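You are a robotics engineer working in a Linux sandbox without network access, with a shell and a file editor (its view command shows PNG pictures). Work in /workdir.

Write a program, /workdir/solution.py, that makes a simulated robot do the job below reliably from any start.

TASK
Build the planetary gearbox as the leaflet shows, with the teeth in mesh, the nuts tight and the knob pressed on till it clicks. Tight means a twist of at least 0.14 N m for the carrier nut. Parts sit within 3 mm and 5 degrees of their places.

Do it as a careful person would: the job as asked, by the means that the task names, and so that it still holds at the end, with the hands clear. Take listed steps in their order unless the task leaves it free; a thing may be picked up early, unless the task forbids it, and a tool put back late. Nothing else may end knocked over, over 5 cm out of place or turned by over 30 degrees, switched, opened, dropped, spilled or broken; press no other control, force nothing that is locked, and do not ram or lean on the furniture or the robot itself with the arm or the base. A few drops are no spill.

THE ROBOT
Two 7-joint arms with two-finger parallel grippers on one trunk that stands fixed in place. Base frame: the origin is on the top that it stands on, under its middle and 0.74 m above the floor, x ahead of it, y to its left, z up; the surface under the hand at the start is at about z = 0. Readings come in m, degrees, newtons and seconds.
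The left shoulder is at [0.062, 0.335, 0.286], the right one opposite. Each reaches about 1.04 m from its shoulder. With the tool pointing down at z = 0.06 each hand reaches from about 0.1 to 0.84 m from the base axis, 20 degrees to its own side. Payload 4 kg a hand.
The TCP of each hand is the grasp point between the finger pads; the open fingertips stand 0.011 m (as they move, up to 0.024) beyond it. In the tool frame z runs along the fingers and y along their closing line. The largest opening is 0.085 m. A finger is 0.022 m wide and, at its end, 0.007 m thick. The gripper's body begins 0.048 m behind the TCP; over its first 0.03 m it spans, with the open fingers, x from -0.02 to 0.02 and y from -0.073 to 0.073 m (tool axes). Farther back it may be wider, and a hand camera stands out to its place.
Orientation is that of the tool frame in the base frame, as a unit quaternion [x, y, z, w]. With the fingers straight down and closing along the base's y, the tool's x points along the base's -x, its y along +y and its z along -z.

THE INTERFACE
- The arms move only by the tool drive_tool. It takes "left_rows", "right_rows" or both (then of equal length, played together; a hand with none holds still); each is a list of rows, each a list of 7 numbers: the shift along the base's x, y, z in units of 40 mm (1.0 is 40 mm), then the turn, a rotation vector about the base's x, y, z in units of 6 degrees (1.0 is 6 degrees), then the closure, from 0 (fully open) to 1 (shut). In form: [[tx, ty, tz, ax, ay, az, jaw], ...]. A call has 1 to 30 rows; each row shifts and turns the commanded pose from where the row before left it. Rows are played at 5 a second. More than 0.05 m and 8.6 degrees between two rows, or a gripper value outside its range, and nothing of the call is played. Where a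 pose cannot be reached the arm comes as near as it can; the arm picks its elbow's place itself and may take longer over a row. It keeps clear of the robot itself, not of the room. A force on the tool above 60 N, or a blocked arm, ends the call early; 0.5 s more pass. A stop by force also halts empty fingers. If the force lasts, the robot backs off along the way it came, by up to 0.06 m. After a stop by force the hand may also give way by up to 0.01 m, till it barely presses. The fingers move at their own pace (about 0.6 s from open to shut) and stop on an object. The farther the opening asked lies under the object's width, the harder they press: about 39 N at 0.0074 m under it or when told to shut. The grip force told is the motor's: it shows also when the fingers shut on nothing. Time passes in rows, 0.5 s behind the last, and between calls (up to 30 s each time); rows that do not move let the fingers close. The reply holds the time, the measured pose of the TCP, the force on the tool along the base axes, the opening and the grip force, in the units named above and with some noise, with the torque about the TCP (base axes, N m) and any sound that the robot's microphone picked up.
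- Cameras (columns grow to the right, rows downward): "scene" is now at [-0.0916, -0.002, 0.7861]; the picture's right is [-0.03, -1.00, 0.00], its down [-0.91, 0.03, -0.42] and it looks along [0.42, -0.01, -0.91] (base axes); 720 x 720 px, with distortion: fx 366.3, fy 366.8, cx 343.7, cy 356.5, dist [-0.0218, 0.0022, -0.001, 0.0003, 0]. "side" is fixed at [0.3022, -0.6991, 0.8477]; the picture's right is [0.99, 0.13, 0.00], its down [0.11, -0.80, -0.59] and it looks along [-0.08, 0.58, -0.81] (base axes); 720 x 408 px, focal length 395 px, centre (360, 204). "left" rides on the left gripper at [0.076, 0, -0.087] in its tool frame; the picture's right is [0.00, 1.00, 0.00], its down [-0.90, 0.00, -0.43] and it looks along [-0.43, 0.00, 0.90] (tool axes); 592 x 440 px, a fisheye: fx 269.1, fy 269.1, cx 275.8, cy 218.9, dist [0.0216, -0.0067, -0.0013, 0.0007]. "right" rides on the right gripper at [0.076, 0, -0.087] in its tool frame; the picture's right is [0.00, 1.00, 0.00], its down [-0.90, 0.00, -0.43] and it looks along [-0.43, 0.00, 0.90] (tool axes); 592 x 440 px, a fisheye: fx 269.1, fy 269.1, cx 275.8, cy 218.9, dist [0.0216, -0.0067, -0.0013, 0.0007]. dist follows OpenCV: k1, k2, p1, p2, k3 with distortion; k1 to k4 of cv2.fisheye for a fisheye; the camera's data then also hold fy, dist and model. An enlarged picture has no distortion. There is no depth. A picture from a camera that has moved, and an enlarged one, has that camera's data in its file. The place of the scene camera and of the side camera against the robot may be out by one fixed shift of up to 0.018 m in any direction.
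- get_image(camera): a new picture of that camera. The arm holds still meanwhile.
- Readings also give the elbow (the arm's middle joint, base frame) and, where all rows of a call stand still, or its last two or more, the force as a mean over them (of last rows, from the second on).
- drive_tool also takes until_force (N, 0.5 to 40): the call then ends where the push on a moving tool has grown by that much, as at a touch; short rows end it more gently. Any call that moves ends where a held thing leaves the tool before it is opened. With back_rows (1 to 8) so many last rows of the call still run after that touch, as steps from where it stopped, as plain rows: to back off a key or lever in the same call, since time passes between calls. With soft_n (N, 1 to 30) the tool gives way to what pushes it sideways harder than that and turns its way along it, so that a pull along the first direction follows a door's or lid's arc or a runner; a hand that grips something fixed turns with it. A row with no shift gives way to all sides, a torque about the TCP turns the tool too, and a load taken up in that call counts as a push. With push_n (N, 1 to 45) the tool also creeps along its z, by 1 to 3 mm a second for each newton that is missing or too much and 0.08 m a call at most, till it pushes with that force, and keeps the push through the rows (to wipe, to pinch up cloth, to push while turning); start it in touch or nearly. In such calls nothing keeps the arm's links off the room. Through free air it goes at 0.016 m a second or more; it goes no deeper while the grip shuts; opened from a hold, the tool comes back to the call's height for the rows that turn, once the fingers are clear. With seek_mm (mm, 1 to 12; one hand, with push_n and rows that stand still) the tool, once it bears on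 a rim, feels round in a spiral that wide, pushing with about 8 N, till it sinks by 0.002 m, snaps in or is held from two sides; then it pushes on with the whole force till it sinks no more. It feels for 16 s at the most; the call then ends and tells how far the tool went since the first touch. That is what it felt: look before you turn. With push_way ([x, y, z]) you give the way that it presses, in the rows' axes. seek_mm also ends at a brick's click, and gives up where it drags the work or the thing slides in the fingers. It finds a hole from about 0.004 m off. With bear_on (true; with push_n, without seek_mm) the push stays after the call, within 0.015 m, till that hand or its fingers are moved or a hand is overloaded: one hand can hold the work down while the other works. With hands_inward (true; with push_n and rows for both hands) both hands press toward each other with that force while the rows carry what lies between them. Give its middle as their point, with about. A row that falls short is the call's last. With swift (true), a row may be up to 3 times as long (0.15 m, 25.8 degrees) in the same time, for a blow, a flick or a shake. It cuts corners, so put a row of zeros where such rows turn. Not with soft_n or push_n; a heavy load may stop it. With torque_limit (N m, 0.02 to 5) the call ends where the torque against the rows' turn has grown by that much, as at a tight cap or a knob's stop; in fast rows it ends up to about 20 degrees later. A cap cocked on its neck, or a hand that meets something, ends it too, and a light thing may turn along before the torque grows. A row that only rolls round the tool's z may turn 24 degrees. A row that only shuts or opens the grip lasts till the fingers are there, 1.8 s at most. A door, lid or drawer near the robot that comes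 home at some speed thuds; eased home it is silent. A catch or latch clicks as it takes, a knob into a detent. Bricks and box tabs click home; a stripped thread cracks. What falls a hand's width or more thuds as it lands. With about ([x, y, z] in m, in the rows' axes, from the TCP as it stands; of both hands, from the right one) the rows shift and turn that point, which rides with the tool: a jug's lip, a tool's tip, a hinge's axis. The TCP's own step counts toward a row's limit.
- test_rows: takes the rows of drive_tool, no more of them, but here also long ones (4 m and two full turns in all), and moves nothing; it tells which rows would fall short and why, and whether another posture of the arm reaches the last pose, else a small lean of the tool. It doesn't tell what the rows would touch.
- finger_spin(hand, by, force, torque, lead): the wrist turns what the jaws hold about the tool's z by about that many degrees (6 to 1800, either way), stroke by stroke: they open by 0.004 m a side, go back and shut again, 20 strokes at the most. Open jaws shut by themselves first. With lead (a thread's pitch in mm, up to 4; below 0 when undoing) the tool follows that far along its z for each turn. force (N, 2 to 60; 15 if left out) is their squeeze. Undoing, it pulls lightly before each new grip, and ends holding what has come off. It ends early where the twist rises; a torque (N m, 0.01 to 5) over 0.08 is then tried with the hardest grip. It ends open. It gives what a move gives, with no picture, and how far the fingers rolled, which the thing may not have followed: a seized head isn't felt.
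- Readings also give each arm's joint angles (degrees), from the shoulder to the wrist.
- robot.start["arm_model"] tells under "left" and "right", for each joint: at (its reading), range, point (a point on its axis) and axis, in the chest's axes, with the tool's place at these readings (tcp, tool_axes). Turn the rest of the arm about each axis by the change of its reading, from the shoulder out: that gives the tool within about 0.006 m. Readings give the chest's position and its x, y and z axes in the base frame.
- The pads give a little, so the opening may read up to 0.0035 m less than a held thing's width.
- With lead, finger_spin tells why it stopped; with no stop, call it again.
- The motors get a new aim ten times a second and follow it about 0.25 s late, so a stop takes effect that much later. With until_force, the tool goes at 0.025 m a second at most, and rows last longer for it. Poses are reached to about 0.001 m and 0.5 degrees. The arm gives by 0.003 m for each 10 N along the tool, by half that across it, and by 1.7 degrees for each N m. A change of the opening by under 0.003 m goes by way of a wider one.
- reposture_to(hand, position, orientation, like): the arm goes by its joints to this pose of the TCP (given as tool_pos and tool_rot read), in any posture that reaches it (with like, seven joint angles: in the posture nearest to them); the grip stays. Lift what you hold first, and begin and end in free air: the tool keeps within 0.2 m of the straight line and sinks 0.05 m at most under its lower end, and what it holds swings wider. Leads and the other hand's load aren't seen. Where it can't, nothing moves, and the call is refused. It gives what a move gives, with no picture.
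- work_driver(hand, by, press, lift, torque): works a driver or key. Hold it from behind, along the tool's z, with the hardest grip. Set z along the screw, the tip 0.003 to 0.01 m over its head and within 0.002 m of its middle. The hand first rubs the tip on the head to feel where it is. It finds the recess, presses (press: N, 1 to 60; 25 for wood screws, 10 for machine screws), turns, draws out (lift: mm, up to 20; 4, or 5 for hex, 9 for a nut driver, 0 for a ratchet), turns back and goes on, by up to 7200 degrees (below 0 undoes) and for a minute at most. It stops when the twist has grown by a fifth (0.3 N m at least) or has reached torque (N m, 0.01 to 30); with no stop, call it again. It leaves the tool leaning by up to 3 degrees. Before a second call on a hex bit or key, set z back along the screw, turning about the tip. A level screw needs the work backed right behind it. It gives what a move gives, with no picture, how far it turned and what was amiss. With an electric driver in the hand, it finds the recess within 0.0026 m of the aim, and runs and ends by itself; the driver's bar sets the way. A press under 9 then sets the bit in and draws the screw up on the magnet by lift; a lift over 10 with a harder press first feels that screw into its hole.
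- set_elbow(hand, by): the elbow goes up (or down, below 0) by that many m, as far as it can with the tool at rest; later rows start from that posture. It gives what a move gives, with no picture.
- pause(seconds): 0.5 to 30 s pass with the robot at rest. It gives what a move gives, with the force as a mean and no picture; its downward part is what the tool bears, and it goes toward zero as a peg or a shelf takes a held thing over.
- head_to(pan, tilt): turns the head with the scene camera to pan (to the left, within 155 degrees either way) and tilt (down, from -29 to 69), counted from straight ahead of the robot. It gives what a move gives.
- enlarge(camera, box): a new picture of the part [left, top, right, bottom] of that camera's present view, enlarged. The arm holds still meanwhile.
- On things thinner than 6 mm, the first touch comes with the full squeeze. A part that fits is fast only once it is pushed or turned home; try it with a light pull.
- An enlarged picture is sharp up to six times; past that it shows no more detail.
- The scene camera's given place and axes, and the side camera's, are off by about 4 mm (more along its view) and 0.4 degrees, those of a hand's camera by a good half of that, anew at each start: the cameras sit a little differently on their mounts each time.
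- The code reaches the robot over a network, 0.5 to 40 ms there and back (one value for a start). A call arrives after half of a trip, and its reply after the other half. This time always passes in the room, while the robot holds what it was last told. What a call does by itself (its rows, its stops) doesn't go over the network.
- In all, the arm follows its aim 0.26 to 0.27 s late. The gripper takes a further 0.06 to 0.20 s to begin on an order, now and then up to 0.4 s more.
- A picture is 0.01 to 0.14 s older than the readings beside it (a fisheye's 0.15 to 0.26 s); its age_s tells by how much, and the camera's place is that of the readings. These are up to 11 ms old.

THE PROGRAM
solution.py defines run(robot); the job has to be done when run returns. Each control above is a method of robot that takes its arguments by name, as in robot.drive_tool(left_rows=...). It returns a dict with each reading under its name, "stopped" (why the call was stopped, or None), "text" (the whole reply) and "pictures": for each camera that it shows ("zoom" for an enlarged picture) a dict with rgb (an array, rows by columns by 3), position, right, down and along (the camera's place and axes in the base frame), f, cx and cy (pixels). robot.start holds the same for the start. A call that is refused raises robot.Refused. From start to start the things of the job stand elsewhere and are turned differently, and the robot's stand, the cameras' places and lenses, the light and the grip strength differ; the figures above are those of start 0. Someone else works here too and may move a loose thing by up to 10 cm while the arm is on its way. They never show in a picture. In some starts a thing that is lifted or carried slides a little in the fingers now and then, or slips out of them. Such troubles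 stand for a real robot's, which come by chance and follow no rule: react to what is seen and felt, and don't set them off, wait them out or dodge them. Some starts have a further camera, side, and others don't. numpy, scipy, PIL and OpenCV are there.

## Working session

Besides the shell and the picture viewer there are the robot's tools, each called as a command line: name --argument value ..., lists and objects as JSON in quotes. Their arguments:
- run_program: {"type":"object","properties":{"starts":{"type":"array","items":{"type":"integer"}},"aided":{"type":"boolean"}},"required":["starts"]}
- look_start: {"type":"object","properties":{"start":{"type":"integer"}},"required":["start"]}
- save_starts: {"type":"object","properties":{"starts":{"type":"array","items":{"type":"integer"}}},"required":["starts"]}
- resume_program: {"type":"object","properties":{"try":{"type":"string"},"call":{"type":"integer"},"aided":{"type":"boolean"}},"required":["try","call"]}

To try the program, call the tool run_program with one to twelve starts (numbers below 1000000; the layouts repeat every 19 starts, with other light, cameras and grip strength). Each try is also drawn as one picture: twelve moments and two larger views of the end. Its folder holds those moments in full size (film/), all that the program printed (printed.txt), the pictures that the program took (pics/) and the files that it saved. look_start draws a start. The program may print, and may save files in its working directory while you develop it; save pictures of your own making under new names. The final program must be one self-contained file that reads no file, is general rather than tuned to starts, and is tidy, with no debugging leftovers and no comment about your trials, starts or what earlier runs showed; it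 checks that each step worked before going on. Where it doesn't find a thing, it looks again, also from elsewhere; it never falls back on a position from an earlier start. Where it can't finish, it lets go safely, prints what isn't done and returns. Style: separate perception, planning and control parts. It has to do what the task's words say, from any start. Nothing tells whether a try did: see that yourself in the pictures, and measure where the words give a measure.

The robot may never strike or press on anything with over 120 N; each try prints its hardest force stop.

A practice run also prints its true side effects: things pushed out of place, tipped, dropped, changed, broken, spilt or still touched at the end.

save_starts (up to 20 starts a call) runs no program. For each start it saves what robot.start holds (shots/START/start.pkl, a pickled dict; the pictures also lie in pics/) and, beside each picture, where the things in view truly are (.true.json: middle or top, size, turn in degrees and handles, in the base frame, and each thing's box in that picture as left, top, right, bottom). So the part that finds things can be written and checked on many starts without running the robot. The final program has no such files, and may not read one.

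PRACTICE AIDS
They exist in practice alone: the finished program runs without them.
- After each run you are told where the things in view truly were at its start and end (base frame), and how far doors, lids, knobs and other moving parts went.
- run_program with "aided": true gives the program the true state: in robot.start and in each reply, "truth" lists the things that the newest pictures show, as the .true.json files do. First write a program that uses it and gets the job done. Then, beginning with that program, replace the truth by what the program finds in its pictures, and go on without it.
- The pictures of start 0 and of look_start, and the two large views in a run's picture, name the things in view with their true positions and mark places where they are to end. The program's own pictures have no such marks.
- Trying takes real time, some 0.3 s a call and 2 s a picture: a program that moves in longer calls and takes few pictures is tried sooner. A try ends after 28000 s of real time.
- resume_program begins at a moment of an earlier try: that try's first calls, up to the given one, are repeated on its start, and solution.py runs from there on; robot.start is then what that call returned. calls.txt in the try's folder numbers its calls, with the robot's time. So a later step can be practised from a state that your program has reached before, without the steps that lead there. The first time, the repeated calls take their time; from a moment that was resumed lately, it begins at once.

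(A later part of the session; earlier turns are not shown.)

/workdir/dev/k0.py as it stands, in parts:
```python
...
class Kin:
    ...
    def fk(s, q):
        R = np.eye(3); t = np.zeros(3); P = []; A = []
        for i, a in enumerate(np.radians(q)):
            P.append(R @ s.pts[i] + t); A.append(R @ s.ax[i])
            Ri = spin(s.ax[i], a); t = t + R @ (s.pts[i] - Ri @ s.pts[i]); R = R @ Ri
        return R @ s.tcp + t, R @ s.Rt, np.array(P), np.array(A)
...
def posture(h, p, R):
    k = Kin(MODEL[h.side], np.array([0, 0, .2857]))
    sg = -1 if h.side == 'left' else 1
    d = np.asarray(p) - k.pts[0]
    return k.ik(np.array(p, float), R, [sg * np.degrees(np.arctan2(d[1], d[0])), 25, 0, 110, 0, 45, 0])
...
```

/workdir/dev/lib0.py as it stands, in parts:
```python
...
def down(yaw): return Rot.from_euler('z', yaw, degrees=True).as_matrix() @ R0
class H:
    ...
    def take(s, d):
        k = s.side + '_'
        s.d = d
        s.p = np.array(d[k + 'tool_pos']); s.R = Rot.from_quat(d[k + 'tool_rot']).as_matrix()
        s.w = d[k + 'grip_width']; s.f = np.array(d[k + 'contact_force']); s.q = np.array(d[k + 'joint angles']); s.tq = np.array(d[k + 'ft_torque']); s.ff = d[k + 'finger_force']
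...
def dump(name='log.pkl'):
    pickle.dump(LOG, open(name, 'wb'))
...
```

```bash
cd /workdir; cat dev/k0.py; echo ------; cat dev/lib0.py; echo -----; cat dev/e11.py; cat dev/sheet.py
```

```text
def spin(axis, angle):
    return Rot.from_rotvec(np.multiply.outer(np.asarray(angle, float), np.asarray(axis, float))).as_matrix()
class Kin:
    def __init__(s, model, chest):
        pts = np.array(model['point']) + chest; ax = np.array(model['axis']); ax /= np.linalg.norm(ax, axis=1)[:, None]
        tcp = np.array(model['tcp']) + chest; Rt = np.array(model['tool_axes']).T
        for i, a in enumerate(np.radians(model['at'])):
            R = spin(ax[i], -a)
            pts[i+1:] = (pts[i+1:] - pts[i]) @ R.T + pts[i]; ax[i+1:] = ax[i+1:] @ R.T
            tcp = R @ (tcp - pts[i]) + pts[i]; Rt = R @ Rt
        s.pts, s.ax, s.tcp, s.Rt = pts, ax, tcp, Rt
    def fk(s, q):
        R = np.eye(3); t = np.zeros(3); P = []; A = []
        for i, a in enumerate(np.radians(q)):
            P.append(R @ s.pts[i] + t); A.append(R @ s.ax[i])
            Ri = spin(s.ax[i], a); t = t + R @ (s.pts[i] - Ri @ s.pts[i]); R = R @ Ri
        return R @ s.tcp + t, R @ s.Rt, np.array(P), np.array(A)
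    def ik(s, p, R, q0):
        q = np.array(q0, float); free = [0, 1, 3, 4, 5, 6]
        for _ in range(60):
            t, Rt, P, A = s.fk(q)
            e = np.r_[p - t, .3 * Rot.from_matrix(R @ Rt.T).as_rotvec()]
            if np.linalg.norm(e) < 1e-5: break
            J = np.vstack([np.cross(A, t - P).T, .3 * A.T])[:, free]
            dq = np.degrees(J.T @ np.linalg.solve(J @ J.T + 1e-4 * np.eye(6), e))
            q[free] += dq * min(1, 20 / np.abs(dq).max())
        return (q + 180) % 360 - 180
def posture(h, p, R):
    k = Kin(MODEL[h.side], np.array([0, 0, .2857]))
    sg = -1 if h.side == 'left' else 1
    d = np.asarray(p) - k.pts[0]
    return k.ik(np.array(p, float), R, [sg * np.degrees(np.arctan2(d[1], d[0])), 25, 0, 110, 0, 45, 0])
def repost(h, p, R):
    q = posture(h, p, R)
    d = h.r.reposture_to(hand=h.side, position=[float(x) for x in p], orientation=[float(x) for x in Rot.from_matrix(R).as_quat()], like=[float(x) for x in q])
    h.take(d); h.cp, h.cR = np.array(p, float), R.copy(); h.show('rep'); print(np.round(q), h.q)
    return d
MODEL = {'left': {'at': [23.51, 37.44, -17.04, 53.6, 10.26, 90.19, 142.85], 'range': [[-175.0, 175.0], [-126.0, 126.0], [-175.0, 175.0], [2.0, 145.0], [-175.0, 175.0], [-117.0, 117.0], [-175.0, 175.0]], 'point': [[0.06, 0.33, -0.1283], [0.0621, 0.3349, 0.0], [0.182, 0.2897, 0.1671], [0.2955, 0.2337, 0.3352], [0.4578, 0.1028, 0.3371], [0.5421, 0.0387, 0.3374], [0.542, 0.0386, 0.1699]], 'axis': [[0.0, 0.0, -1.0], [0.399, 0.917, 0.0], [0.5575, -0.2426, 0.7939], [0.5948, 0.7839, -0.1782], [0.797, -0.604, 0.0033], [0.604, 0.797, 0.0], [0.0001, 0.0, -1.0]], 'slides': [False, False, False, False, False, False, False], 'tcp': [0.542, 0.0386, 0.0279], 'tool_axes': [[-1.0, 0.0001, -0.0001], [0.0001, 1.0, 0.0], [0.0001, 0.0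, -1.0]]}, 'right': {'at': [47.61, 26.83, 74.97, 92.5, -26.21, 80.95, -149.95], 'range': [[-175.0, 175.0], [-126.0, 126.0], [-175.0, 175.0], [2.0, 145.0], [-175.0, 175.0], [-117.0, 117.0], [-175.0, 175.0]], 'point': [[0.06, -0.33, -0.1283], [0.064, -0.3336, 0.0], [0.1327, -0.2678, 0.1878], [0.1992, -0.1925, 0.3727], [0.3799, -0.2903, 0.3375], [0.4706, -0.3425, 0.321], [0.4709, -0.3424, 0.1535]], 'axis': [[0.0, 0.0, 1.0], [-0.7386, 0.6742, 0.0], [-0.3042, -0.3333, -0.8924], [0.3894, 0.8114, -0.4359], [-0.8553, 0.4942, 0.1559], [0.5004, 0.8658, 0.0004], [-0.0015, 0.0004, 1.0]], 'slides': [False, False, False, False, False, False, False], 'tcp': [0.4712, -0.3425, 0.0115], 'tool_axes': [[-1.0, -0.0005, -0.0015], [-0.0005, 1.0, -0.0004], [0.0015, -0.0004, -1.0]]}}
------
import numpy as np, cv2, pickle, time
from scipy.spatial.transform import Rotation as Rot
VERB = False
R0 = np.diag([-1.0, 1.0, -1.0])
def down(yaw): return Rot.from_euler('z', yaw, degrees=True).as_matrix() @ R0
class H:
    def __init__(s, robot, side):
        s.r = robot; s.side = side; s.take(robot.start); s.jaw = 0.0 if s.w > .083 else 1 - s.w / .085
        s.cp, s.cR = s.p.copy(), s.R.copy()
    def take(s, d):
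        k = s.side + '_'
        s.d = d
        s.p = np.array(d[k + 'tool_pos']); s.R = Rot.from_quat(d[k + 'tool_rot']).as_matrix()
        s.w = d[k + 'grip_width']; s.f = np.array(d[k + 'contact_force']); s.q = np.array(d[k + 'joint angles']); s.tq = np.array(d[k + 'ft_torque']); s.ff = d[k + 'finger_force']
    def rows(s, p, R, jaw, step=.04, turn=7.0, n=1):
        dp = np.asarray(p) - s.cp; rv = Rot.from_matrix(R @ s.cR.T).as_rotvec(degrees=True)
        n = max(n, int(np.ceil(np.linalg.norm(dp) / step)), int(np.ceil(np.linalg.norm(rv) / turn)))
        if step > .006:
            n = int(np.ceil(n * 1.5)) + 1; w = np.sin(np.pi * (np.arange(n) + .5) / n); w /= w.sum()
        else: w = np.ones(n) / n
        return [[*(dp * k / .04), *(rv * k / 6), jaw] for k in w]
    def show(s, tag=''):
        e = Rot.from_matrix(s.R @ s.cR.T).as_rotvec(degrees=True)
        print(tag, s.side, 't', s.d['t'], 'p', np.round(s.p * 1000, 1), 'err', np.round((s.p - s.cp) * 1000, 1), np.round(e, 2), 'w', s.w, s.ff, 'F', s.f, 'T', s.tq, (s.d['stopped'] or '')[28:60], [l for l in s.d['text'].split('\n') if 'ound' in l or 'heard' in l])
    def go(s, p=None, R=None, jaw=None, step=.04, turn=7.0, n=1, still=0, **kw):
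        p = s.cp if p is None else np.array(p, float); R = s.cR if R is None else R
        if jaw is not None: s.jaw = jaw
        rows = s.rows(p, R, s.jaw, step, turn, n) + [[0] * 6 + [s.jaw]] * still
        rows = [[float(x) for x in r] for r in rows]
        while rows:
            d = s.r.drive_tool(**{s.side + '_rows': rows[:30]}, **kw); rows = rows[30:]
            s.take(d)
            if d['stopped']: break
        s.cp, s.cR = p.copy(), R.copy()
        if VERB: s.show()
        short = 'out of reach' in d['text'] or np.linalg.norm(s.p - s.cp) > .008
        if short and not d['stopped']: print('SHORT', [l for l in d['text'].split('\n') if 'reach' in l]); raise SystemExit
        if d['stopped'] or short: s.cp, s.cR = s.p.copy(), s.R.copy()
        return d
def ray(pic, P):
    v = np.asarray(P) - pic['position']
    return np.stack([v @ pic['right'], v @ pic['down'], v @ pic['along']], -1)
def project(pic, P):
    v = ray(pic, P); x, y = v[..., 0] / v[..., 2], v[..., 1] / v[..., 2]
    m = pic.get('model')
    if m == 'fisheye':
        k = pic['dist']; r = np.hypot(v[..., 0], v[..., 1]) + 1e-12; t = np.arctan2(r, v[..., 2])
        s = t * (1 + k[0] * t**2 + k[1] * t**4 + k[2] * t**6 + k[3] * t**8) / r
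        x, y = v[..., 0] * s, v[..., 1] * s
    elif m == 'radial':
        k1, k2, p1, p2, k3 = pic['dist']; r2 = x * x + y * y; g = 1 + k1 * r2 + k2 * r2**2 + k3 * r2**3
        x, y = x * g + 2 * p1 * x * y + p2 * (r2 + 2 * x * x), y * g + p1 * (r2 + 2 * y * y) + 2 * p2 * x * y
    return np.stack([pic['cx'] + pic['f'] * x, pic['cy'] + pic.get('fy', pic['f']) * y], -1)
LOG = []
def campic(h):
    ref = dict(h.r.start['pictures'][h.side]) if h.side in h.r.start.get('pictures', {}) else dict(f=269.1, cx=275.8, cy=218.9, model='fisheye', dist=[0.0216, -0.0067, -0.0013, 0.0007])
    ref['position'] = h.p + h.R @ [.076, 0, -.087]; ref['right'] = h.R @ [0, 1, 0]; ref['down'] = h.R @ [-.9027, 0, -.4302]; ref['along'] = h.R @ [-.4302, 0, .9027]
    return ref
def zoom(h, P, half, tag=''):
    c = campic(h); u = project(c, np.array(P, float)); a = half / np.linalg.norm(np.array(P) - c['position']) * c['f']
    d = h.r.enlarge(camera=h.side, box=[int(max(0, u[0] - a)), int(max(0, u[1] - a)), int(min(592, u[0] + a)), int(min(440, u[1] + a))])
    pic = dict(d['pictures']['zoom']); pic.update(tp=h.p.copy(), tR=h.R.copy(), tag=tag, side=h.side, w=h.w)
    LOG.append(pic); return pic
def dump(name='log.pkl'):
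    pickle.dump(LOG, open(name, 'wb'))
def things(robot, name):
    return [t for t in robot.start['truth'] if t['name'] == name]
-----
def extra(d): return [l for l in d['text'].split('\n') if not l.startswith(('left', 'right', 'chest', 'head', 't:', 'truth', 'stopped in'))]
def run(robot):
    h = H(robot, 'right'); l = H(robot, 'left')
    B = np.array([.2646, -.0539, 0]); A = -1.6
    def truth(): return [(t['name'][:9], t['centre'], t['tilt']) for t in robot.get_image(camera=h.side)['truth'] if t['name'] in('drive knob', 'ball bearing') and t['centre'][2] > .03 or t['name'] == 'gearbox base']
    def view(tag): h.jaw = 0; over(h, B, out(h, B), .135); h.go(still=2); zoom(h, B + [0, 0, .045], .05, tag); print(tag, truth())
    repost(l, np.array([.29, .40, .46]), down(190))
    K = np.array([.362, -.35205, 0]); repost(h, K + [0, 0, .15], down(out(h, K)))
    pick(h, K, out(h, K), .034, .0095, 'knob', .03); z0 = .0095 + tip(.034); h.show('knob')
    P = B + DELTA['right']; y = near(A, out(h, B), 60)
    over(h, P, y, .125); h.go([*P[:2], z0 + .066], step=.015); settle(h, np.r_[P[:2], z0 + .066]); lower(h, z0 + .05, 5); h.show('down'); print('foot', h.p[2] - z0, truth())
    zoom(h, h.p - [0, 0, .018], .03, 'knob down')
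    for f in (8, 12):
        lower(h, z0 + .05, f); h.show('down'); print('foot', h.p[2] - z0, truth(), extra(h.d))
    h.go(jaw=jaw(.042), still=3); view('knob')
    h.go(jaw=1, still=4); z0 = tip(0); h.go([*P[:2], z0 + .084], step=.015)
    for f in (5, 15, 25, 35, 40):
        lower(h, z0 + .062, f); h.show('press'); print(f, 'top', h.p[2] - z0, truth(), extra(h.d))
    view('pressed')
    dump()
import sys, cv2, numpy as np, glob
def sheet(ims, out, cols=3, size=480):
    t=[]
    for i in ims:
        s=size/max(i.shape[:2]); i=cv2.resize(i,None,fx=s,fy=s,interpolation=cv2.INTER_AREA)
        c=np.zeros((size,size,3),np.uint8); c[:i.shape[0],:i.shape[1]]=i[:size,:size]; t.append(c)
    while len(t)%cols: t.append(np.zeros_like(t[0]))
    cv2.imwrite(out,np.vstack([np.hstack(t[k:k+cols]) for k in range(0,len(t),cols)]))
if __name__=='__main__':
    cols,size=int(sys.argv[1]),int(sys.argv[2]); f=sys.argv[3:]
    ims=[]
    for x in f:
        i=cv2.imread(x); cv2.putText(i,x.split('/')[-1][:-4],(5,25),0,.8,(0,255,255),2); ims.append(i)
    sheet(ims,'/workdir/pics/s.png',cols,size)
```

```bash
cd /workdir; python3 - <<'E'
import pickle, json, numpy as np
s=pickle.load(open('shots/0/start.pkl','rb'))
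for k,v in s.items():
    if k=='pictures':
        for c,p in v.items(): print(c,{a:(b.shape if hasattr(b,'shape') and len(np.shape(b))>1 else b) for a,b in p.items()})
    elif k=='text': print(k,v[:1500])
    else: print(k,v)
E
ls shots/0 shots/0/pics; cat shots/0/pics/*scene.true.json | head -c 2500
```

```text
stopped None
text t: 0.0
left_tool_pos: [0.5419, 0.0386, 0.3136]
left_tool_rot: [0.0, 1.0, 0.0, 0.0]
left_contact_force: [0.5, 0.2, -0.4]
left_ft_torque: [-0.04, 0.0, -0.02]
left_grip_width: 0.0851
left_finger_force: 0.1
left_joint angles: [23.5, 37.4, -17.0, 53.6, 10.3, 90.2, 142.8]
left_elbow: [0.2944, 0.2339, 0.6215]
right_tool_pos: [0.4713, -0.3425, 0.2973]
right_tool_rot: [0.0, 1.0, 0.0, 0.001]
right_contact_force: [0.0, -0.3, -0.2]
right_ft_torque: [-0.03, -0.02, -0.02]
right_grip_width: 0.085
right_finger_force: 0.1
right_joint angles: [47.6, 26.8, 75.0, 92.5, -26.2, 80.9, -149.9]
right_elbow: [0.1998, -0.1918, 0.6577]
chest position: [-0.0, 0.0001, 0.2857]
chest axes: [[1.0, 0.0, 0.0], [0.0, 1.0, 0.0], [0.0, 0.0, 1.0]]
head pan, tilt: [-1.7, 65.3]
t 0.0
left_tool_pos [0.5419, 0.0386, 0.3136]
left_tool_rot [0.0, 1.0, 0.0, 0.0]
left_contact_force [0.5, 0.2, -0.4]
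left_ft_torque [-0.04, 0.0, -0.02]
left_grip_width 0.0851
left_finger_force 0.1
left_joint angles [23.5, 37.4, -17.0, 53.6, 10.3, 90.2, 142.8]
left_elbow [0.2944, 0.2339, 0.6215]
right_tool_pos [0.4713, -0.3425, 0.2973]
right_tool_rot [0.0, 1.0, 0.0, 0.001]
right_contact_force [0.0, -0.3, -0.2]
right_ft_torque [-0.03, -0.02, -0.02]
right_grip_width 0.085
right_finger_force 0.1
right_joint angles [47.6, 26.8, 75.0, 92.5, -26.2, 80.9, -149.9]
right_elbow [0.1998, -0.1918, 0.6577]
chest position [-0.0, 0.0001, 0.2857]
chest axes [[1.0, 0.0, 0.0], [0.0, 1.0, 0.0], [0.0, 0.0, 1.0]]
head pan, tilt [-1.7, 65.3]
scene {'position': array([-0.0916, -0.002 ,  0.7861]), 'right': array([-0.0299, -0.9996,  0.    ]), 'down': array([-0.9078,  0.0272, -0.4185]), 'along': array([ 0.4183, -0.0125, -0.9082]), 'f': 366.3, 'cx': 343.7, 'cy': 356.5, 'fy': 366.8, 'dist': array([-0.0218,  0.0022, -0.001 ,  0.0003,  0.    ]), 'model': 'radial', 'age_s': 0.027, 'rgb': (720, 720, 3)}
right {'position': array([ 0.3949, -0.3418,  0.3836]), 'right': array([ 1.1e-03,  1.0e+00, -1.0e-04]), 'down': array([ 0.9021, -0.001 ,  0.4316]), 'along': array([ 4.316e-01, -5.000e-04, -9.021e-01]), 'f': 269.1, 'cx': 275.8, 'cy': 218.9, 'fy': 269.1, 'dist': array([ 0.0216, -0.0067, -0.0013,  0.0007]), 'model': 'fisheye', 'age_s': 0.211, 'rgb': (440, 592, 3)}
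left {'position': array([0.4661, 0.0389, 0.4004]), 'right': array([1.8e-03, 1.0e+00, 2.0e-04]), 'down': array([ 0.9027, -0.0017,  0.4302]), 'along': array([ 4.302e-01, -6.000e-04, -9.027e-01]), 'f': 269.1, 'cx': 275.8, 'cy': 218.9, 'fy': 269.1, 'dist': array([ 0.0216, -0.0067, -0.0013,  0.0007]), 'model': 'fisheye', 'age_s': 0.203, 'rgb': (440, 592, 3)}
side {'position': array([ 0.3022, -0.6991,  0.8477]), 'right': array([0.9914, 0.1308, 0.    ]), 'down': array([ 0.1057, -0.8011, -0.5892]), 'along': array([-0.0771,  0.5841, -0.808 ]), 'f': 395.3, 'cx': 360.0, 'cy': 204.0, 'age_s': 0.024, 'rgb': (408, 720, 3)}
arm_model {'left': {'at': [23.51, 37.44, -17.04, 53.6, 10.26, 90.19, 142.85], 'range': [[-175.0, 175.0], [-126.0, 126.0], [-175.0, 175.0], [2.0, 145.0], [-175.0, 175.0], [-117.0, 117.0], [-175.0, 175.0]], 'point': [[0.06, 0.33, -0.1283], [0.0621, 0.3349, 0.0], [0.182, 0.2897, 0.1671], [0.2955, 0.2337, 0.3352], [0.4578, 0.1028, 0.3371], [0.5421, 0.0387, 0.3374], [0.542, 0.0386, 0.1699]], 'axis': [[0.0, 0.0, -1.0], [0.399, 0.917, 0.0], [0.5575, -0.2426, 0.7939], [0.5948, 0.7839, -0.1782], [0.797, -0.604, 0.0033], [0.604, 0.797, 0.0], [0.0001, 0.0, -1.0]], 'slides': [False, False, False, False, False, False, False], 'tcp': [0.542, 0.0386, 0.0279], 'tool_axes': [[-1.0, 0.0001, -0.0001], [0.0001, 1.0, 0.0], [0.0001, 0.0, -1.0]]}, 'right': {'at': [47.61, 26.83, 74.97, 92.5, -26.21, 80.95, -149.95], 'range': [[-175.0, 175.0], [-126.0, 126.0], [-175.0, 175.0], [2.0, 145.0], [-175.0, 175.0], [-117.0, 117.0], [-175.0, 175.0]], 'point': [[0.06, -0.33, -0.1283], [0.064, -0.3336, 0.0], [0.1327, -0.2678, 0.1878], [0.1992, -0.1925, 0.3727], [0.3799, -0.2903, 0.3375], [0.4706, -0.3425, 0.321], [0.4709, -0.3424, 0.1535]], 'axis': [[0.0, 0.0, 1.0], [-0.7386, 0.6742, 0.0], [-0.3042, -0.3333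, -0.8924], [0.3894, 0.8114, -0.4359], [-0.8553, 0.4942, 0.1559], [0.5004, 0.8658, 0.0004], [-0.0015, 0.0004, 1.0]], 'slides': [False, False, False, False, False, False, False], 'tcp': [0.4712, -0.3425, 0.0115], 'tool_axes': [[-1.0, -0.0005, -0.0015], [-0.0005, 1.0, -0.0004], [0.0015, -0.0004, -1.0]]}}
shots/0:
pics
start.pkl

shots/0/pics:
000_left.json
000_left.png
000_left.true.json
000_right.json
000_right.png
000_right.true.json
000_scene.json
000_scene.png
000_scene.true.json
000_side.json
000_side.png
000_side.true.json
{"time_s": 0.0, "things": [{"name": "gearbox base", "centre": [0.264, -0.051, 0.03], "size": [0.152, 0.152, 0.06], "yaw": -91.0, "tilt": 0, "foot_top_z": [0.0, 0.06], "box": [326, 329, 395, 392]}, {"name": "ring gear", "centre": [0.19, 0.18, 0.008], "size": [0.132, 0.132, 0.015], "yaw": -95.0, "tilt": 0, "foot_top_z": [0.0, 0.015], "box": [226, 364, 287, 423]}, {"name": "ball bearing", "centre": [0.225, -0.173, 0.016], "size": [0.022, 0.022, 0.007], "yaw": -81.0, "tilt": 0, "foot_top_z": [0.012, 0.019], "box": [410, 368, 419, 378]}, {"name": "ball bearing", "centre": [0.232, -0.216, 0.016], "size": [0.022, 0.022, 0.007], "yaw": -81.0, "tilt": 0, "foot_top_z": [0.012, 0.019], "box": [428, 364, 439, 374]}, {"name": "ball bearing", "centre": [0.239, -0.26, 0.016], "size": [0.022, 0.022, 0.007], "yaw": -81.0, "tilt": 0, "foot_top_z": [0.012, 0.019], "box": [447, 361, 457, 371]}, {"name": "ball bearing", "centre": [0.247, -0.303, 0.016], "size": [0.022, 0.022, 0.007], "yaw": -81.0, "tilt": 0, "foot_top_z": [0.012, 0.019], "box": [465, 357, 475, 367]}, {"name": "ball bearing", "centre": [0.254, -0.346, 0.016], "size": [0.022, 0.022, 0.007], "yaw": -81.0, "tilt": 0, "foot_top_z": [0.012, 0.019], "box": [483, 354, 494, 363]}, {"name": "sun gear", "centre":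 [0.359, -0.224, 0.024], "size": [0.041, 0.041, 0.048], "yaw": -119.0, "tilt": 0, "foot_top_z": [0.0, 0.048], "box": [419, 312, 438, 331]}, {"name": "planet gear", "centre": [0.228, 0.344, 0.011], "size": [0.041, 0.041, 0.022], "yaw": -177.0, "tilt": 0, "foot_top_z": [0.0, 0.022], "box": [176, 370, 196, 389]}, {"name": "planet gear", "centre": [0.319, 0.274, 0.011], "size": [0.041, 0.041, 0.022], "yaw": -137.0, "tilt": 0, "foot_top_z": [0.0, 0.022], "box": [212, 334, 230, 351]}, {"name": "planet gear", "centre": [0.101, 0.023, 0.011], "size": [0.041, 0.041, 0.022], "yaw": 125.0, "tilt": 0, "foot_top_z": [0.0, 0.022], "box": [318, 421, 338, 440]}, {"name": "planet carrier", "centre": [0.493, -0.444, 0.006], "size": [0.079, 0.071, 0.011], "yaw": 179.0, "tilt": 0, "foot_top_z": [0.0, 0.011], "box": [490, 262, 521, 289]}, {"name": "carrier nut", "centre": [0.397, 0.037, 0.007], "size": [0.02, 0.02, 0.014], "yaw": 179.0, "tilt": 0, "foot_top_z": [0.0, 0.014], "box": [317, 307, 325, 316]}, {"name": "carrier nut", "centre": [0.406, -0.412, 0.007], "size": [0.02, 0.02, 0.014], "yaw": -98.0, "tilt": 0, "foot_top_z": [0.0, 0.014], "box": [497, 298, 506, 308]}, {"name": "carrier nut", "centre": [0.412, -0.145, 0.007], "size
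```

```bash
cd /workdir; python3 - <<'E'
import json, glob, numpy as np
for n in range(19):
    T={}
    for f in glob.glob(f'shots/{n}/pics/*.true.json'):
        for t in json.load(open(f))['things']:
            T[(t['name'],tuple(np.round(t['centre'],2)))]=t
    s=''
    for (name,c),t in sorted(T.items(), key=lambda kv:kv[0][0]):
        if name=='ball bearing': continue
        s+=f" {name.split()[-1][:4] if 'gear' not in name.split()[-1] else name[:4]}({c[0]:.2f},{c[1]:.2f})"
    print(n,s)
E
python3 dev/sheet.py 4 480 shots/{0,4,5,6,7,9,13,14,17,2,3,8}/pics/000_scene.png
```

```text
0  nut(0.40,0.04) nut(0.41,-0.41) nut(0.41,-0.14) knob(0.36,-0.35) base(0.26,-0.05) carr(0.49,-0.44) plan(0.23,0.34) plan(0.32,0.27) plan(0.10,0.02) ring(0.19,0.18) sun (0.36,-0.22)
1  nut(0.10,0.13) nut(0.30,-0.10) nut(0.26,-0.28) knob(0.09,0.06) base(0.27,0.17) carr(0.40,0.02) plan(0.20,0.54) plan(0.42,0.31) plan(0.41,0.42) ring(0.20,0.36) sun (0.41,0.14)
2  nut(0.12,-0.02) nut(0.19,-0.46) nut(0.38,-0.25) knob(0.07,-0.18) base(0.26,-0.04) carr(0.34,-0.35) plan(0.33,0.15) plan(0.36,0.24) plan(0.51,0.24) ring(0.21,0.18) sun (0.41,-0.06)
3  nut(0.21,0.05) nut(0.43,-0.09) nut(0.25,0.09) knob(0.10,0.13) base(0.34,0.22) carr(0.43,0.04) plan(0.48,0.56) plan(0.18,0.56) plan(0.47,0.30) ring(0.21,0.41) sun (0.37,0.35)
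4  nut(0.32,-0.48) nut(0.13,-0.32) nut(0.27,-0.48) knob(0.49,-0.42) base(0.29,-0.10) carr(0.43,-0.26) plan(0.44,0.26) plan(0.18,0.31) plan(0.44,0.01) ring(0.20,0.09) sun (0.38,0.15)
5  nut(0.48,-0.19) nut(0.46,-0.02) nut(0.36,-0.08) knob(0.47,0.33) base(0.35,0.20) carr(0.38,0.05) plan(0.37,0.65) plan(0.42,0.47) plan(0.08,0.44) ring(0.20,0.39) sun (0.48,0.08)
6  nut(0.15,0.18) nut(-0.10,0.07) nut(0.09,-0.18) knob(0.31,-0.20) base(0.28,0.15) carr(0.28,-0.05) plan(0.48,0.43) plan(0.48,0.26) plan(0.36,0.02) ring(0.35,0.34) sun (0.42,0.22)
7  nut(0.37,0.09) nut(0.22,0.06) nut(0.48,-0.10) knob(0.38,-0.06) base(0.28,0.21) carr(0.45,0.05) plan(0.46,0.40) plan(0.12,0.56) plan(0.42,0.16) ring(0.23,0.43) sun (0.35,0.41)
8  nut(0.16,-0.20) nut(0.43,-0.31) nut(0.56,-0.38) knob(0.38,-0.24) base(0.27,0.01) carr(0.45,-0.12) plan(0.45,0.25) plan(0.32,0.34) plan(0.53,0.30) ring(0.30,0.21) sun (0.25,0.44)
9  nut(0.18,-0.10) nut(0.37,-0.25) nut(0.06,-0.17) knob(0.35,0.08) base(0.18,0.02) carr(0.38,-0.34) plan(0.16,0.37) plan(0.34,0.34) plan(0.09,0.21) ring(0.21,0.20) sun (0.35,0.19)
10  nut(0.48,0.18) nut(0.39,-0.13) nut(0.46,-0.13) knob(0.19,-0.26) base(0.28,0.14) carr(0.44,0.04) plan(0.11,0.18) plan(0.40,0.43) plan(0.46,0.24) ring(0.26,0.43) sun (0.39,0.31)
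11  nut(0.07,0.10) nut(0.40,-0.09) nut(0.22,-0.14) knob(0.41,-0.01) base(0.32,0.20) carr(0.46,0.09) plan(0.37,0.38) plan(0.52,0.50) plan(0.46,0.29) ring(0.23,0.45) sun (0.14,0.23)
12  nut(0.50,-0.16) nut(0.42,-0.05) nut(0.16,-0.02) knob(0.37,-0.02) base(0.23,0.12) carr(0.11,-0.18) plan(0.36,0.28) plan(0.38,0.42) plan(0.23,0.42) ring(0.25,0.30) sun (0.42,0.05)
13  nut(0.41,-0.15) nut(0.45,-0.28) nut(0.05,-0.20) knob(0.33,-0.29) base(0.24,0.08) carr(0.40,0.01) plan(0.12,0.25) plan(0.17,0.38) plan(0.42,0.22) ring(0.30,0.30) sun (0.28,0.43)
14  nut(0.36,-0.34) nut(0.17,-0.34) nut(0.36,-0.47) knob(0.36,-0.28) base(0.22,-0.05) carr(0.40,-0.19) plan(0.28,0.14) plan(0.40,-0.10) plan(0.40,0.10) ring(0.12,0.17) sun (0.31,0.21)
15  nut(0.44,-0.18) nut(0.39,-0.18) nut(0.31,-0.17) knob(0.45,0.07) base(0.30,0.22) carr(0.16,0.02) plan(0.32,0.52) plan(0.50,0.53) plan(0.44,0.25) ring(0.24,0.40) sun (0.45,0.33)
16  nut(0.28,-0.28) nut(0.27,-0.16) nut(0.18,-0.40) knob(0.12,-0.17) base(0.18,-0.00) carr(0.33,-0.09) plan(0.20,0.28) plan(0.27,0.22) plan(0.27,0.31) ring(0.05,0.16) sun (0.21,0.15)
17  nut(0.60,-0.22) nut(0.51,-0.31) nut(0.44,-0.26) knob(0.16,-0.28) base(0.25,-0.01) carr(0.41,-0.02) plan(0.37,0.27) plan(0.18,0.36) plan(0.48,0.09) ring(0.24,0.19) sun (0.40,0.08)
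18  nut(0.13,-0.14) nut(0.33,-0.26) nut(0.46,-0.31) knob(0.37,-0.35) base(0.27,-0.04) carr(0.40,-0.19) plan(0.35,0.17) plan(0.18,0.33) plan(0.42,0.03) ring(0.23,0.17) sun (0.38,0.25)
```

View /workdir/pics/s.png

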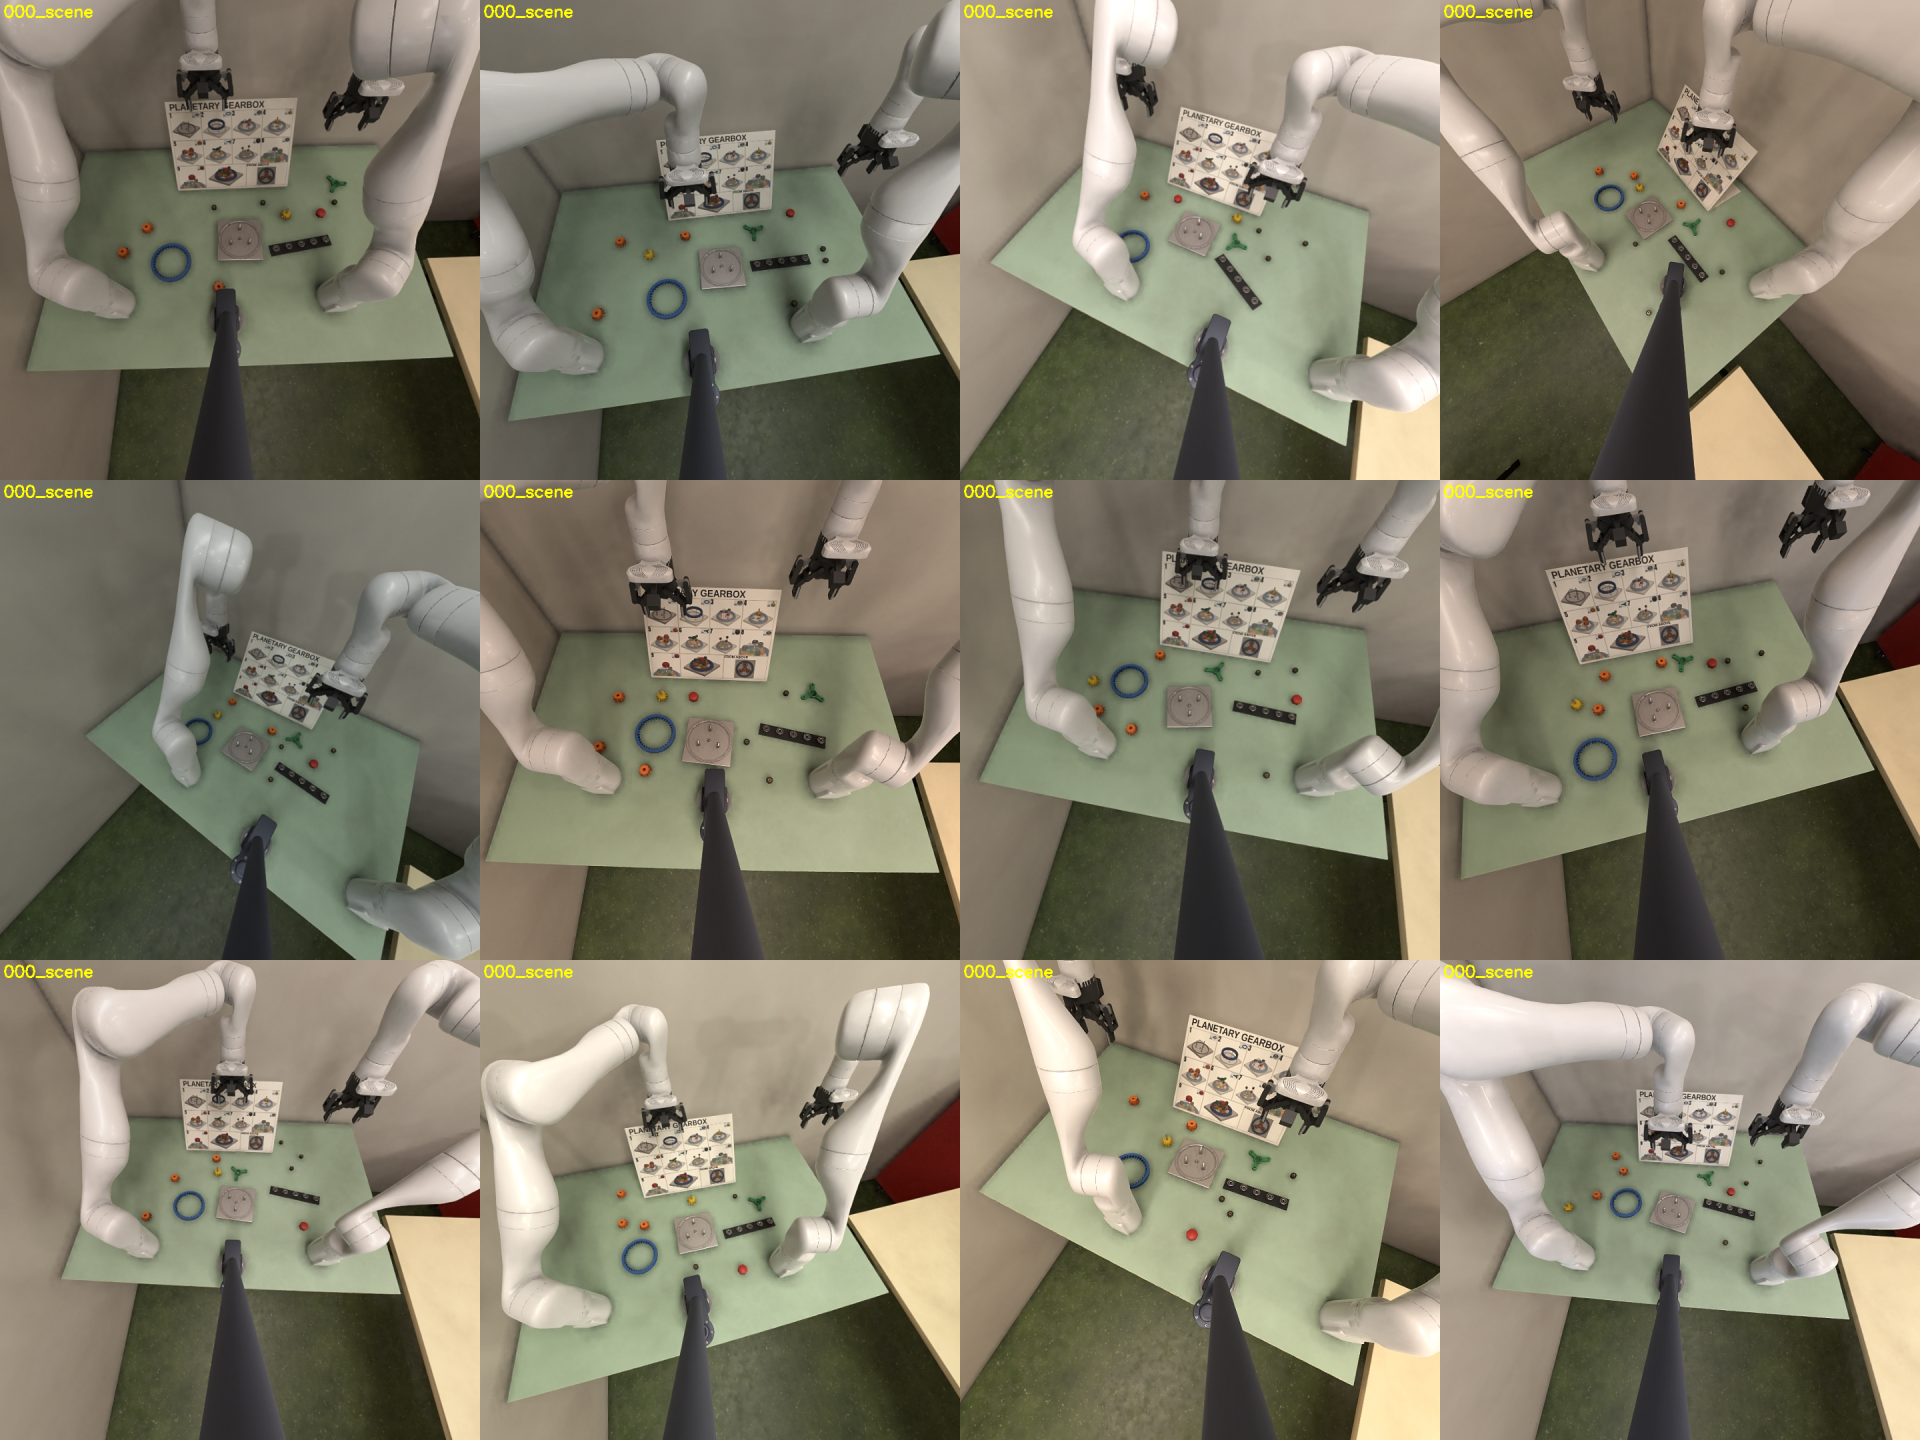

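```bash
cd /workdir; cat > dev/e12.py <<'E'
def run(robot):
    t0 = time.time()
    h = H(robot, 'right'); l = H(robot, 'left')
    def goq(h, q):
        k = Kin(robot.start['arm_model'][h.side], np.array([0, 0, .2857])); p, R, _, _ = k.fk(q); t = h.d['t']; q0 = h.q
        try: d = robot.reposture_to(hand=h.side, position=p.tolist(), orientation=Rot.from_matrix(R).as_quat().tolist(), like=[float(x) for x in q])
        except robot.Refused as e: print('refused', e); return
        h.take(d); print(h.side[0], 'dq', np.round(np.abs(q - q0).max()), np.abs(q - q0).argmax(), 't', d['t'], 'qerr', np.round(h.q - q, 1), 'perr', np.round((h.p - p) * 1000, 1), d['stopped'], [x for x in d['text'].split('\n') if not x.startswith(('left', 'right', 'chest', 'head', 't:', 'truth'))])
    goq(l, np.array([0, -15, 0, 65, 0, 110, 0.])); goq(h, np.array([0, -15, 0, 65, 0, 110, 0.]))
    P = {}
    for c in ('scene', 'left', 'right'): d = robot.get_image(camera=c); P[c] = dict(d['pictures'][c]); P[c + 't'] = d['truth']
    P['reply'] = {k: v for k, v in h.d.items() if k not in ('pictures',)}; P['model'] = robot.start['arm_model']
    pickle.dump(P, open('survey.pkl', 'wb'))
    def at(x, y, z, sw): 
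        q = posture(h, np.array([x, y, z]), down(np.degrees(np.arctan2(y + .33, x - .06)) + 180)); q[6] = sw; return q
    for a in [(.3, -.1, .2, 0), (.3, -.1, .13, 0), (.305, -.1, .13, 0), (.305, -.1, .13, 120), (.305, -.1, .13, -120), (.33, -.33, .13, 0), (.25, .2, .13, 30)]:
        goq(h, at(*a))
    print('wall', time.time() - t0, time.time() % 10000)
E
cat dev/lib0.py dev/k0.py dev/e12.py > solution.py
```

```text
(no output)
```

run_program --starts '[4,5,9]' --aided true

```text
start 4: the program ran to its end; ended at 51 s after 12 calls; force stops 0; side effects: none; picture: runs/018_start4/film.png
truly, at the start (base frame, m): gearbox base middle [0.292, -0.102, 0.03], turned -92.0 degrees; ring gear middle [0.205, 0.093, 0.008], turned -145.0 degrees; ball bearing middle [0.285, -0.227, 0.016], turned -90.0 degrees; ball bearing middle [0.285, -0.271, 0.016], turned -90.0 degrees; ball bearing middle [0.285, -0.315, 0.016], turned -90.0 degrees; ball bearing middle [0.285, -0.359, 0.016], turned -90.0 degrees; ball bearing middle [0.285, -0.403, 0.016], turned -90.0 degrees; sun gear middle [0.376, 0.151, 0.024], turned -140.0 degrees; planet gear middle [0.444, 0.257, 0.011], turned 18.0 degrees; planet gear middle [0.181, 0.313, 0.011], turned -53.0 degrees; planet gear middle [0.439, 0.013, 0.011], turned -174.0 degrees; planet carrier middle [0.434, -0.259, 0.006], turned -159.0 degrees; carrier nut middle [0.316, -0.485, 0.007], turned 110.0 degrees; carrier nut middle [0.133, -0.316, 0.007], turned -178.0 degrees; carrier nut middle [0.268, -0.477, 0.007], turned -72.0 degrees; drive knob middle [0.494, -0.417, 0.009], turned -152.0 degrees
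truly, at the end (base frame, m): gearbox base middle [0.292, -0.102, 0.03], turned -92.0 degrees; ring gear middle [0.205, 0.093, 0.008], turned -145.0 degrees; ball bearing middle [0.285, -0.227, 0.016], turned -90.0 degrees; ball bearing middle [0.285, -0.271, 0.016], turned -90.0 degrees; ball bearing middle [0.285, -0.315, 0.016], turned -90.0 degrees; ball bearing middle [0.285, -0.359, 0.016], turned -90.0 degrees; ball bearing middle [0.285, -0.403, 0.016], turned -90.0 degrees; sun gear middle [0.376, 0.151, 0.024], turned -140.0 degrees; planet gear middle [0.444, 0.257, 0.011], turned 18.0 degrees; planet gear middle [0.181, 0.313, 0.011], turned -53.0 degrees; planet gear middle [0.439, 0.013, 0.011], turned -174.0 degrees; planet carrier middle [0.434, -0.259, 0.006], turned -159.0 degrees; carrier nut middle [0.316, -0.485, 0.007], turned 110.0 degrees; carrier nut middle [0.133, -0.316, 0.007], turned -178.0 degrees; carrier nut middle [0.268, -0.477, 0.007], turned -72.0 degrees; drive knob middle [0.494, -0.417, 0.009], turned -152.0 degrees
l dq 131.0 6 t 7.4 qerr [-0.1  0.  -0.1  0.   0.   0.1  0. ] perr [-0.7 -0.1  0.3] None []
r dq 140.0 6 t 15.2 qerr [ 0.3  0.1  0.4 -0.1 -0.2  0.2  0. ] perr [-0.3  0.2  0.1] None []
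r dq 57.0 5 t 18.9 qerr [-2.1  0.1 -2.6 -0.   0.6 -0.1 -0.8] perr [-0.7  0.4 -0.6] None []
r dq 14.0 5 t 20.4 qerr [-2.1  0.1 -2.6 -0.1  1.2  0.  -1.4] perr [-0.2 -0.1  0.1] None []
r dq 3.0 2 t 21.2 qerr [-2.1  0.1 -2.5 -0.1  1.1 -0.  -1.2] perr [ 0.5  0.  -0.1] None []
r dq 121.0 6 t 28.0 qerr [-2.6  0.1 -3.2  0.1  1.5 -0.3 -1.5] perr [ 0.1  0.2 -0.1] None []
r dq 238.0 6 t 40.7 qerr [ 1.3 -0.2  1.7  0.3 -0.8 -0.3  0.9] perr [ 0.2 -0.4 -0. ] None []
r dq 119.0 6 t 47.5 qerr [-0.   0.2  0.1 -0.2  0.   0.3  0. ] perr [ 0.   0.1 -0. ] None []
r dq 70.0 0 t 51.3 qerr [-0.7  0.2 -1.7 -0.4  1.6  0.4 -1.2] perr [-0.   0.5  0.1] None []
wall 46.302419900894165 8116.304717302322

start 5: the program ran to its end; ended at 51 s after 12 calls; force stops 0; side effects: none; picture: runs/018_start5/film.png
truly, at the start (base frame, m): gearbox base middle [0.346, 0.203, 0.03], turned -91.0 degrees; ring gear middle [0.197, 0.392, 0.008], turned 174.0 degrees; ball bearing middle [0.283, 0.067, 0.016], turned -123.0 degrees; ball bearing middle [0.259, 0.03, 0.016], turned -123.0 degrees; ball bearing middle [0.235, -0.007, 0.016], turned -123.0 degrees; ball bearing middle [0.211, -0.044, 0.016], turned -123.0 degrees; ball bearing middle [0.187, -0.08, 0.016], turned -123.0 degrees; sun gear middle [0.478, 0.078, 0.024], turned 23.0 degrees; planet gear middle [0.372, 0.649, 0.011], turned -52.0 degrees; planet gear middle [0.425, 0.467, 0.011], turned -44.0 degrees; planet gear middle [0.076, 0.444, 0.011], turned -66.0 degrees; planet carrier middle [0.378, 0.049, 0.006], turned -64.0 degrees; carrier nut middle [0.475, -0.192, 0.007], turned 79.0 degrees; carrier nut middle [0.457, -0.017, 0.007], turned 83.0 degrees; carrier nut middle [0.357, -0.081, 0.007],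 turned -156.0 degrees; drive knob middle [0.468, 0.334, 0.009], turned 38.0 degrees
truly, at the end (base frame, m): gearbox base middle [0.346, 0.203, 0.03], turned -91.0 degrees; ring gear middle [0.197, 0.392, 0.008], turned 174.0 degrees; ball bearing middle [0.283, 0.067, 0.016], turned -123.0 degrees; ball bearing middle [0.259, 0.03, 0.016], turned -123.0 degrees; ball bearing middle [0.235, -0.007, 0.016], turned -123.0 degrees; ball bearing middle [0.211, -0.044, 0.016], turned -123.0 degrees; ball bearing middle [0.187, -0.08, 0.016], turned -123.0 degrees; sun gear middle [0.478, 0.078, 0.024], turned 23.0 degrees; planet gear middle [0.372, 0.649, 0.011], turned -52.0 degrees; planet gear middle [0.425, 0.467, 0.011], turned -44.0 degrees; planet gear middle [0.076, 0.444, 0.011], turned -66.0 degrees; planet carrier middle [0.378, 0.049, 0.006], turned -64.0 degrees; carrier nut middle [0.475, -0.192, 0.007], turned 79.0 degrees; carrier nut middle [0.457, -0.017, 0.007], turned 83.0 degrees; carrier nut middle [0.357, -0.081, 0.007], turned -156.0 degrees; drive knob middle [0.468, 0.334, 0.009], turned 38.0 degrees
l dq 138.0 6 t 7.7 qerr [ 1.2 -0.3  0.7  0.4  0.2 -0.3 -0.5] perr [-0.3 -0.3 -0.4] None []
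r dq 133.0 6 t 15.1 qerr [ 0.2 -0.1  0.   0.3  0.1 -0.3 -0.2] perr [ 0.2  0.2 -0.5] None []
r dq 57.0 5 t 18.8 qerr [-1.5  0.1 -2.1  0.1  0.8 -0.1 -1. ] perr [-0.3  0.2 -0.4] None []
r dq 14.0 5 t 20.2 qerr [-1.5  0.1 -2.2 -0.1  1.4  0.  -1.7] perr [-0.1  0.5  0.2] None []
r dq 2.0 2 t 21.0 qerr [-1.5 -0.  -2.   0.   1.3 -0.  -1.4] perr [-0.1 -0.1  0.2] None []
r dq 121.0 6 t 27.7 qerr [-1.6  0.2 -1.9 -0.1  1.  -0.  -1. ] perr [ 0.  -0.1 -0.3] None []
r dq 239.0 6 t 40.4 qerr [ 1.6 -0.1  2.   0.2 -0.9 -0.3  1.1] perr [ 0.1 -0.2 -0.2] None []
r dq 119.0 6 t 47.1 qerr [-2.8  0.1 -2.8  0.   0.5 -0.2 -0.5] perr [-0.2 -0.3 -0. ] None []
r dq 73.0 0 t 50.9 qerr [-0.7  0.3 -1.5 -0.5  1.3  0.6 -0.9] perr [ 0.1  0.3 -0.3] None []
wall 47.232051372528076 8117.270382881165

start 9: the program ran to its end; ended at 52 s after 12 calls; force stops 0; side effects: none; picture: runs/018_start9/film.png
truly, at the start (base frame, m): gearbox base middle [0.185, 0.019, 0.03], turned -96.0 degrees; ring gear middle [0.21, 0.195, 0.008], turned -86.0 degrees; ball bearing middle [0.23, -0.167, 0.016], turned -102.0 degrees; ball bearing middle [0.221, -0.21, 0.016], turned -102.0 degrees; ball bearing middle [0.212, -0.253, 0.016], turned -102.0 degrees; ball bearing middle [0.202, -0.296, 0.016], turned -102.0 degrees; ball bearing middle [0.193, -0.339, 0.016], turned -102.0 degrees; sun gear middle [0.349, 0.187, 0.024], turned -28.0 degrees; planet gear middle [0.158, 0.37, 0.011], turned 122.0 degrees; planet gear middle [0.342, 0.338, 0.011], turned -34.0 degrees; planet gear middle [0.087, 0.213, 0.011], turned -123.0 degrees; planet carrier middle [0.378, -0.344, 0.006], turned -97.0 degrees; carrier nut middle [0.185, -0.102, 0.007], turned -1.0 degrees; carrier nut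 middle [0.368, -0.248, 0.007], turned 128.0 degrees; carrier nut middle [0.064, -0.166, 0.007], turned 33.0 degrees; drive knob middle [0.349, 0.077, 0.009], turned -132.0 degrees
truly, at the end (base frame, m): gearbox base middle [0.185, 0.019, 0.03], turned -96.0 degrees; ring gear middle [0.21, 0.195, 0.008], turned -86.0 degrees; ball bearing middle [0.23, -0.167, 0.016], turned -102.0 degrees; ball bearing middle [0.221, -0.21, 0.016], turned -102.0 degrees; ball bearing middle [0.212, -0.253, 0.016], turned -102.0 degrees; ball bearing middle [0.202, -0.296, 0.016], turned -102.0 degrees; ball bearing middle [0.193, -0.339, 0.016], turned -102.0 degrees; sun gear middle [0.349, 0.187, 0.024], turned -28.0 degrees; planet gear middle [0.158, 0.37, 0.011], turned 122.0 degrees; planet gear middle [0.342, 0.338, 0.011], turned -34.0 degrees; planet gear middle [0.087, 0.213, 0.011], turned -123.0 degrees; planet carrier middle [0.378, -0.344, 0.006], turned -97.0 degrees; carrier nut middle [0.185, -0.102, 0.007], turned -1.0 degrees; carrier nut middle [0.368, -0.248, 0.007], turned 128.0 degrees; carrier nut middle [0.064, -0.166, 0.007], turned 33.0 degrees; drive knob middle [0.349, 0.077, 0.009], turned -132.0 degrees
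l dq 144.0 6 t 8.1 qerr [-0.5  0.  -0.2  0.1 -0.2 -0.1  0.2] perr [ 0.1  0.  -0.2] None []
r dq 145.0 6 t 16.0 qerr [-0.5  0.2 -0.5 -0.3  0.2  0.3  0. ] perr [-0.1  0.1  0.2] None []
r dq 57.0 5 t 19.7 qerr [-1.5  0.1 -1.9 -0.   0.6 -0.1 -0.7] perr [ 0.1 -0.2 -0.2] None []
r dq 14.0 5 t 21.1 qerr [-1.6  0.1 -2.   0.   1.2 -0.1 -1.3] perr [-0.2 -0.3 -0. ] None []
r dq 2.0 2 t 21.9 qerr [-1.5  0.1 -1.9 -0.1  1.1 -0.  -1.1] perr [ 0.  -0.2  0.1] None []
r dq 121.0 6 t 28.6 qerr [-2.7  0.1 -3.2  0.   1.5 -0.2 -1.5] perr [-0.3 -0.3 -0.1] None []
r dq 238.0 6 t 41.3 qerr [-0.1  0.1  0.1  0.  -0.4 -0.1  0.6] perr [ 0.1  0.1 -0.4] None []
r dq 119.0 6 t 48.1 qerr [-2.1  0.1 -2.3 -0.1  0.9 -0.  -0.8] perr [-0.2 -0.5 -0.3] None []
r dq 73.0 0 t 51.9 qerr [-0.6  0.2 -1.5 -0.4  1.4  0.5 -1.2] perr [-0.4  0.1  0.2] None []
wall 48.32899284362793 8114.231153726578
```

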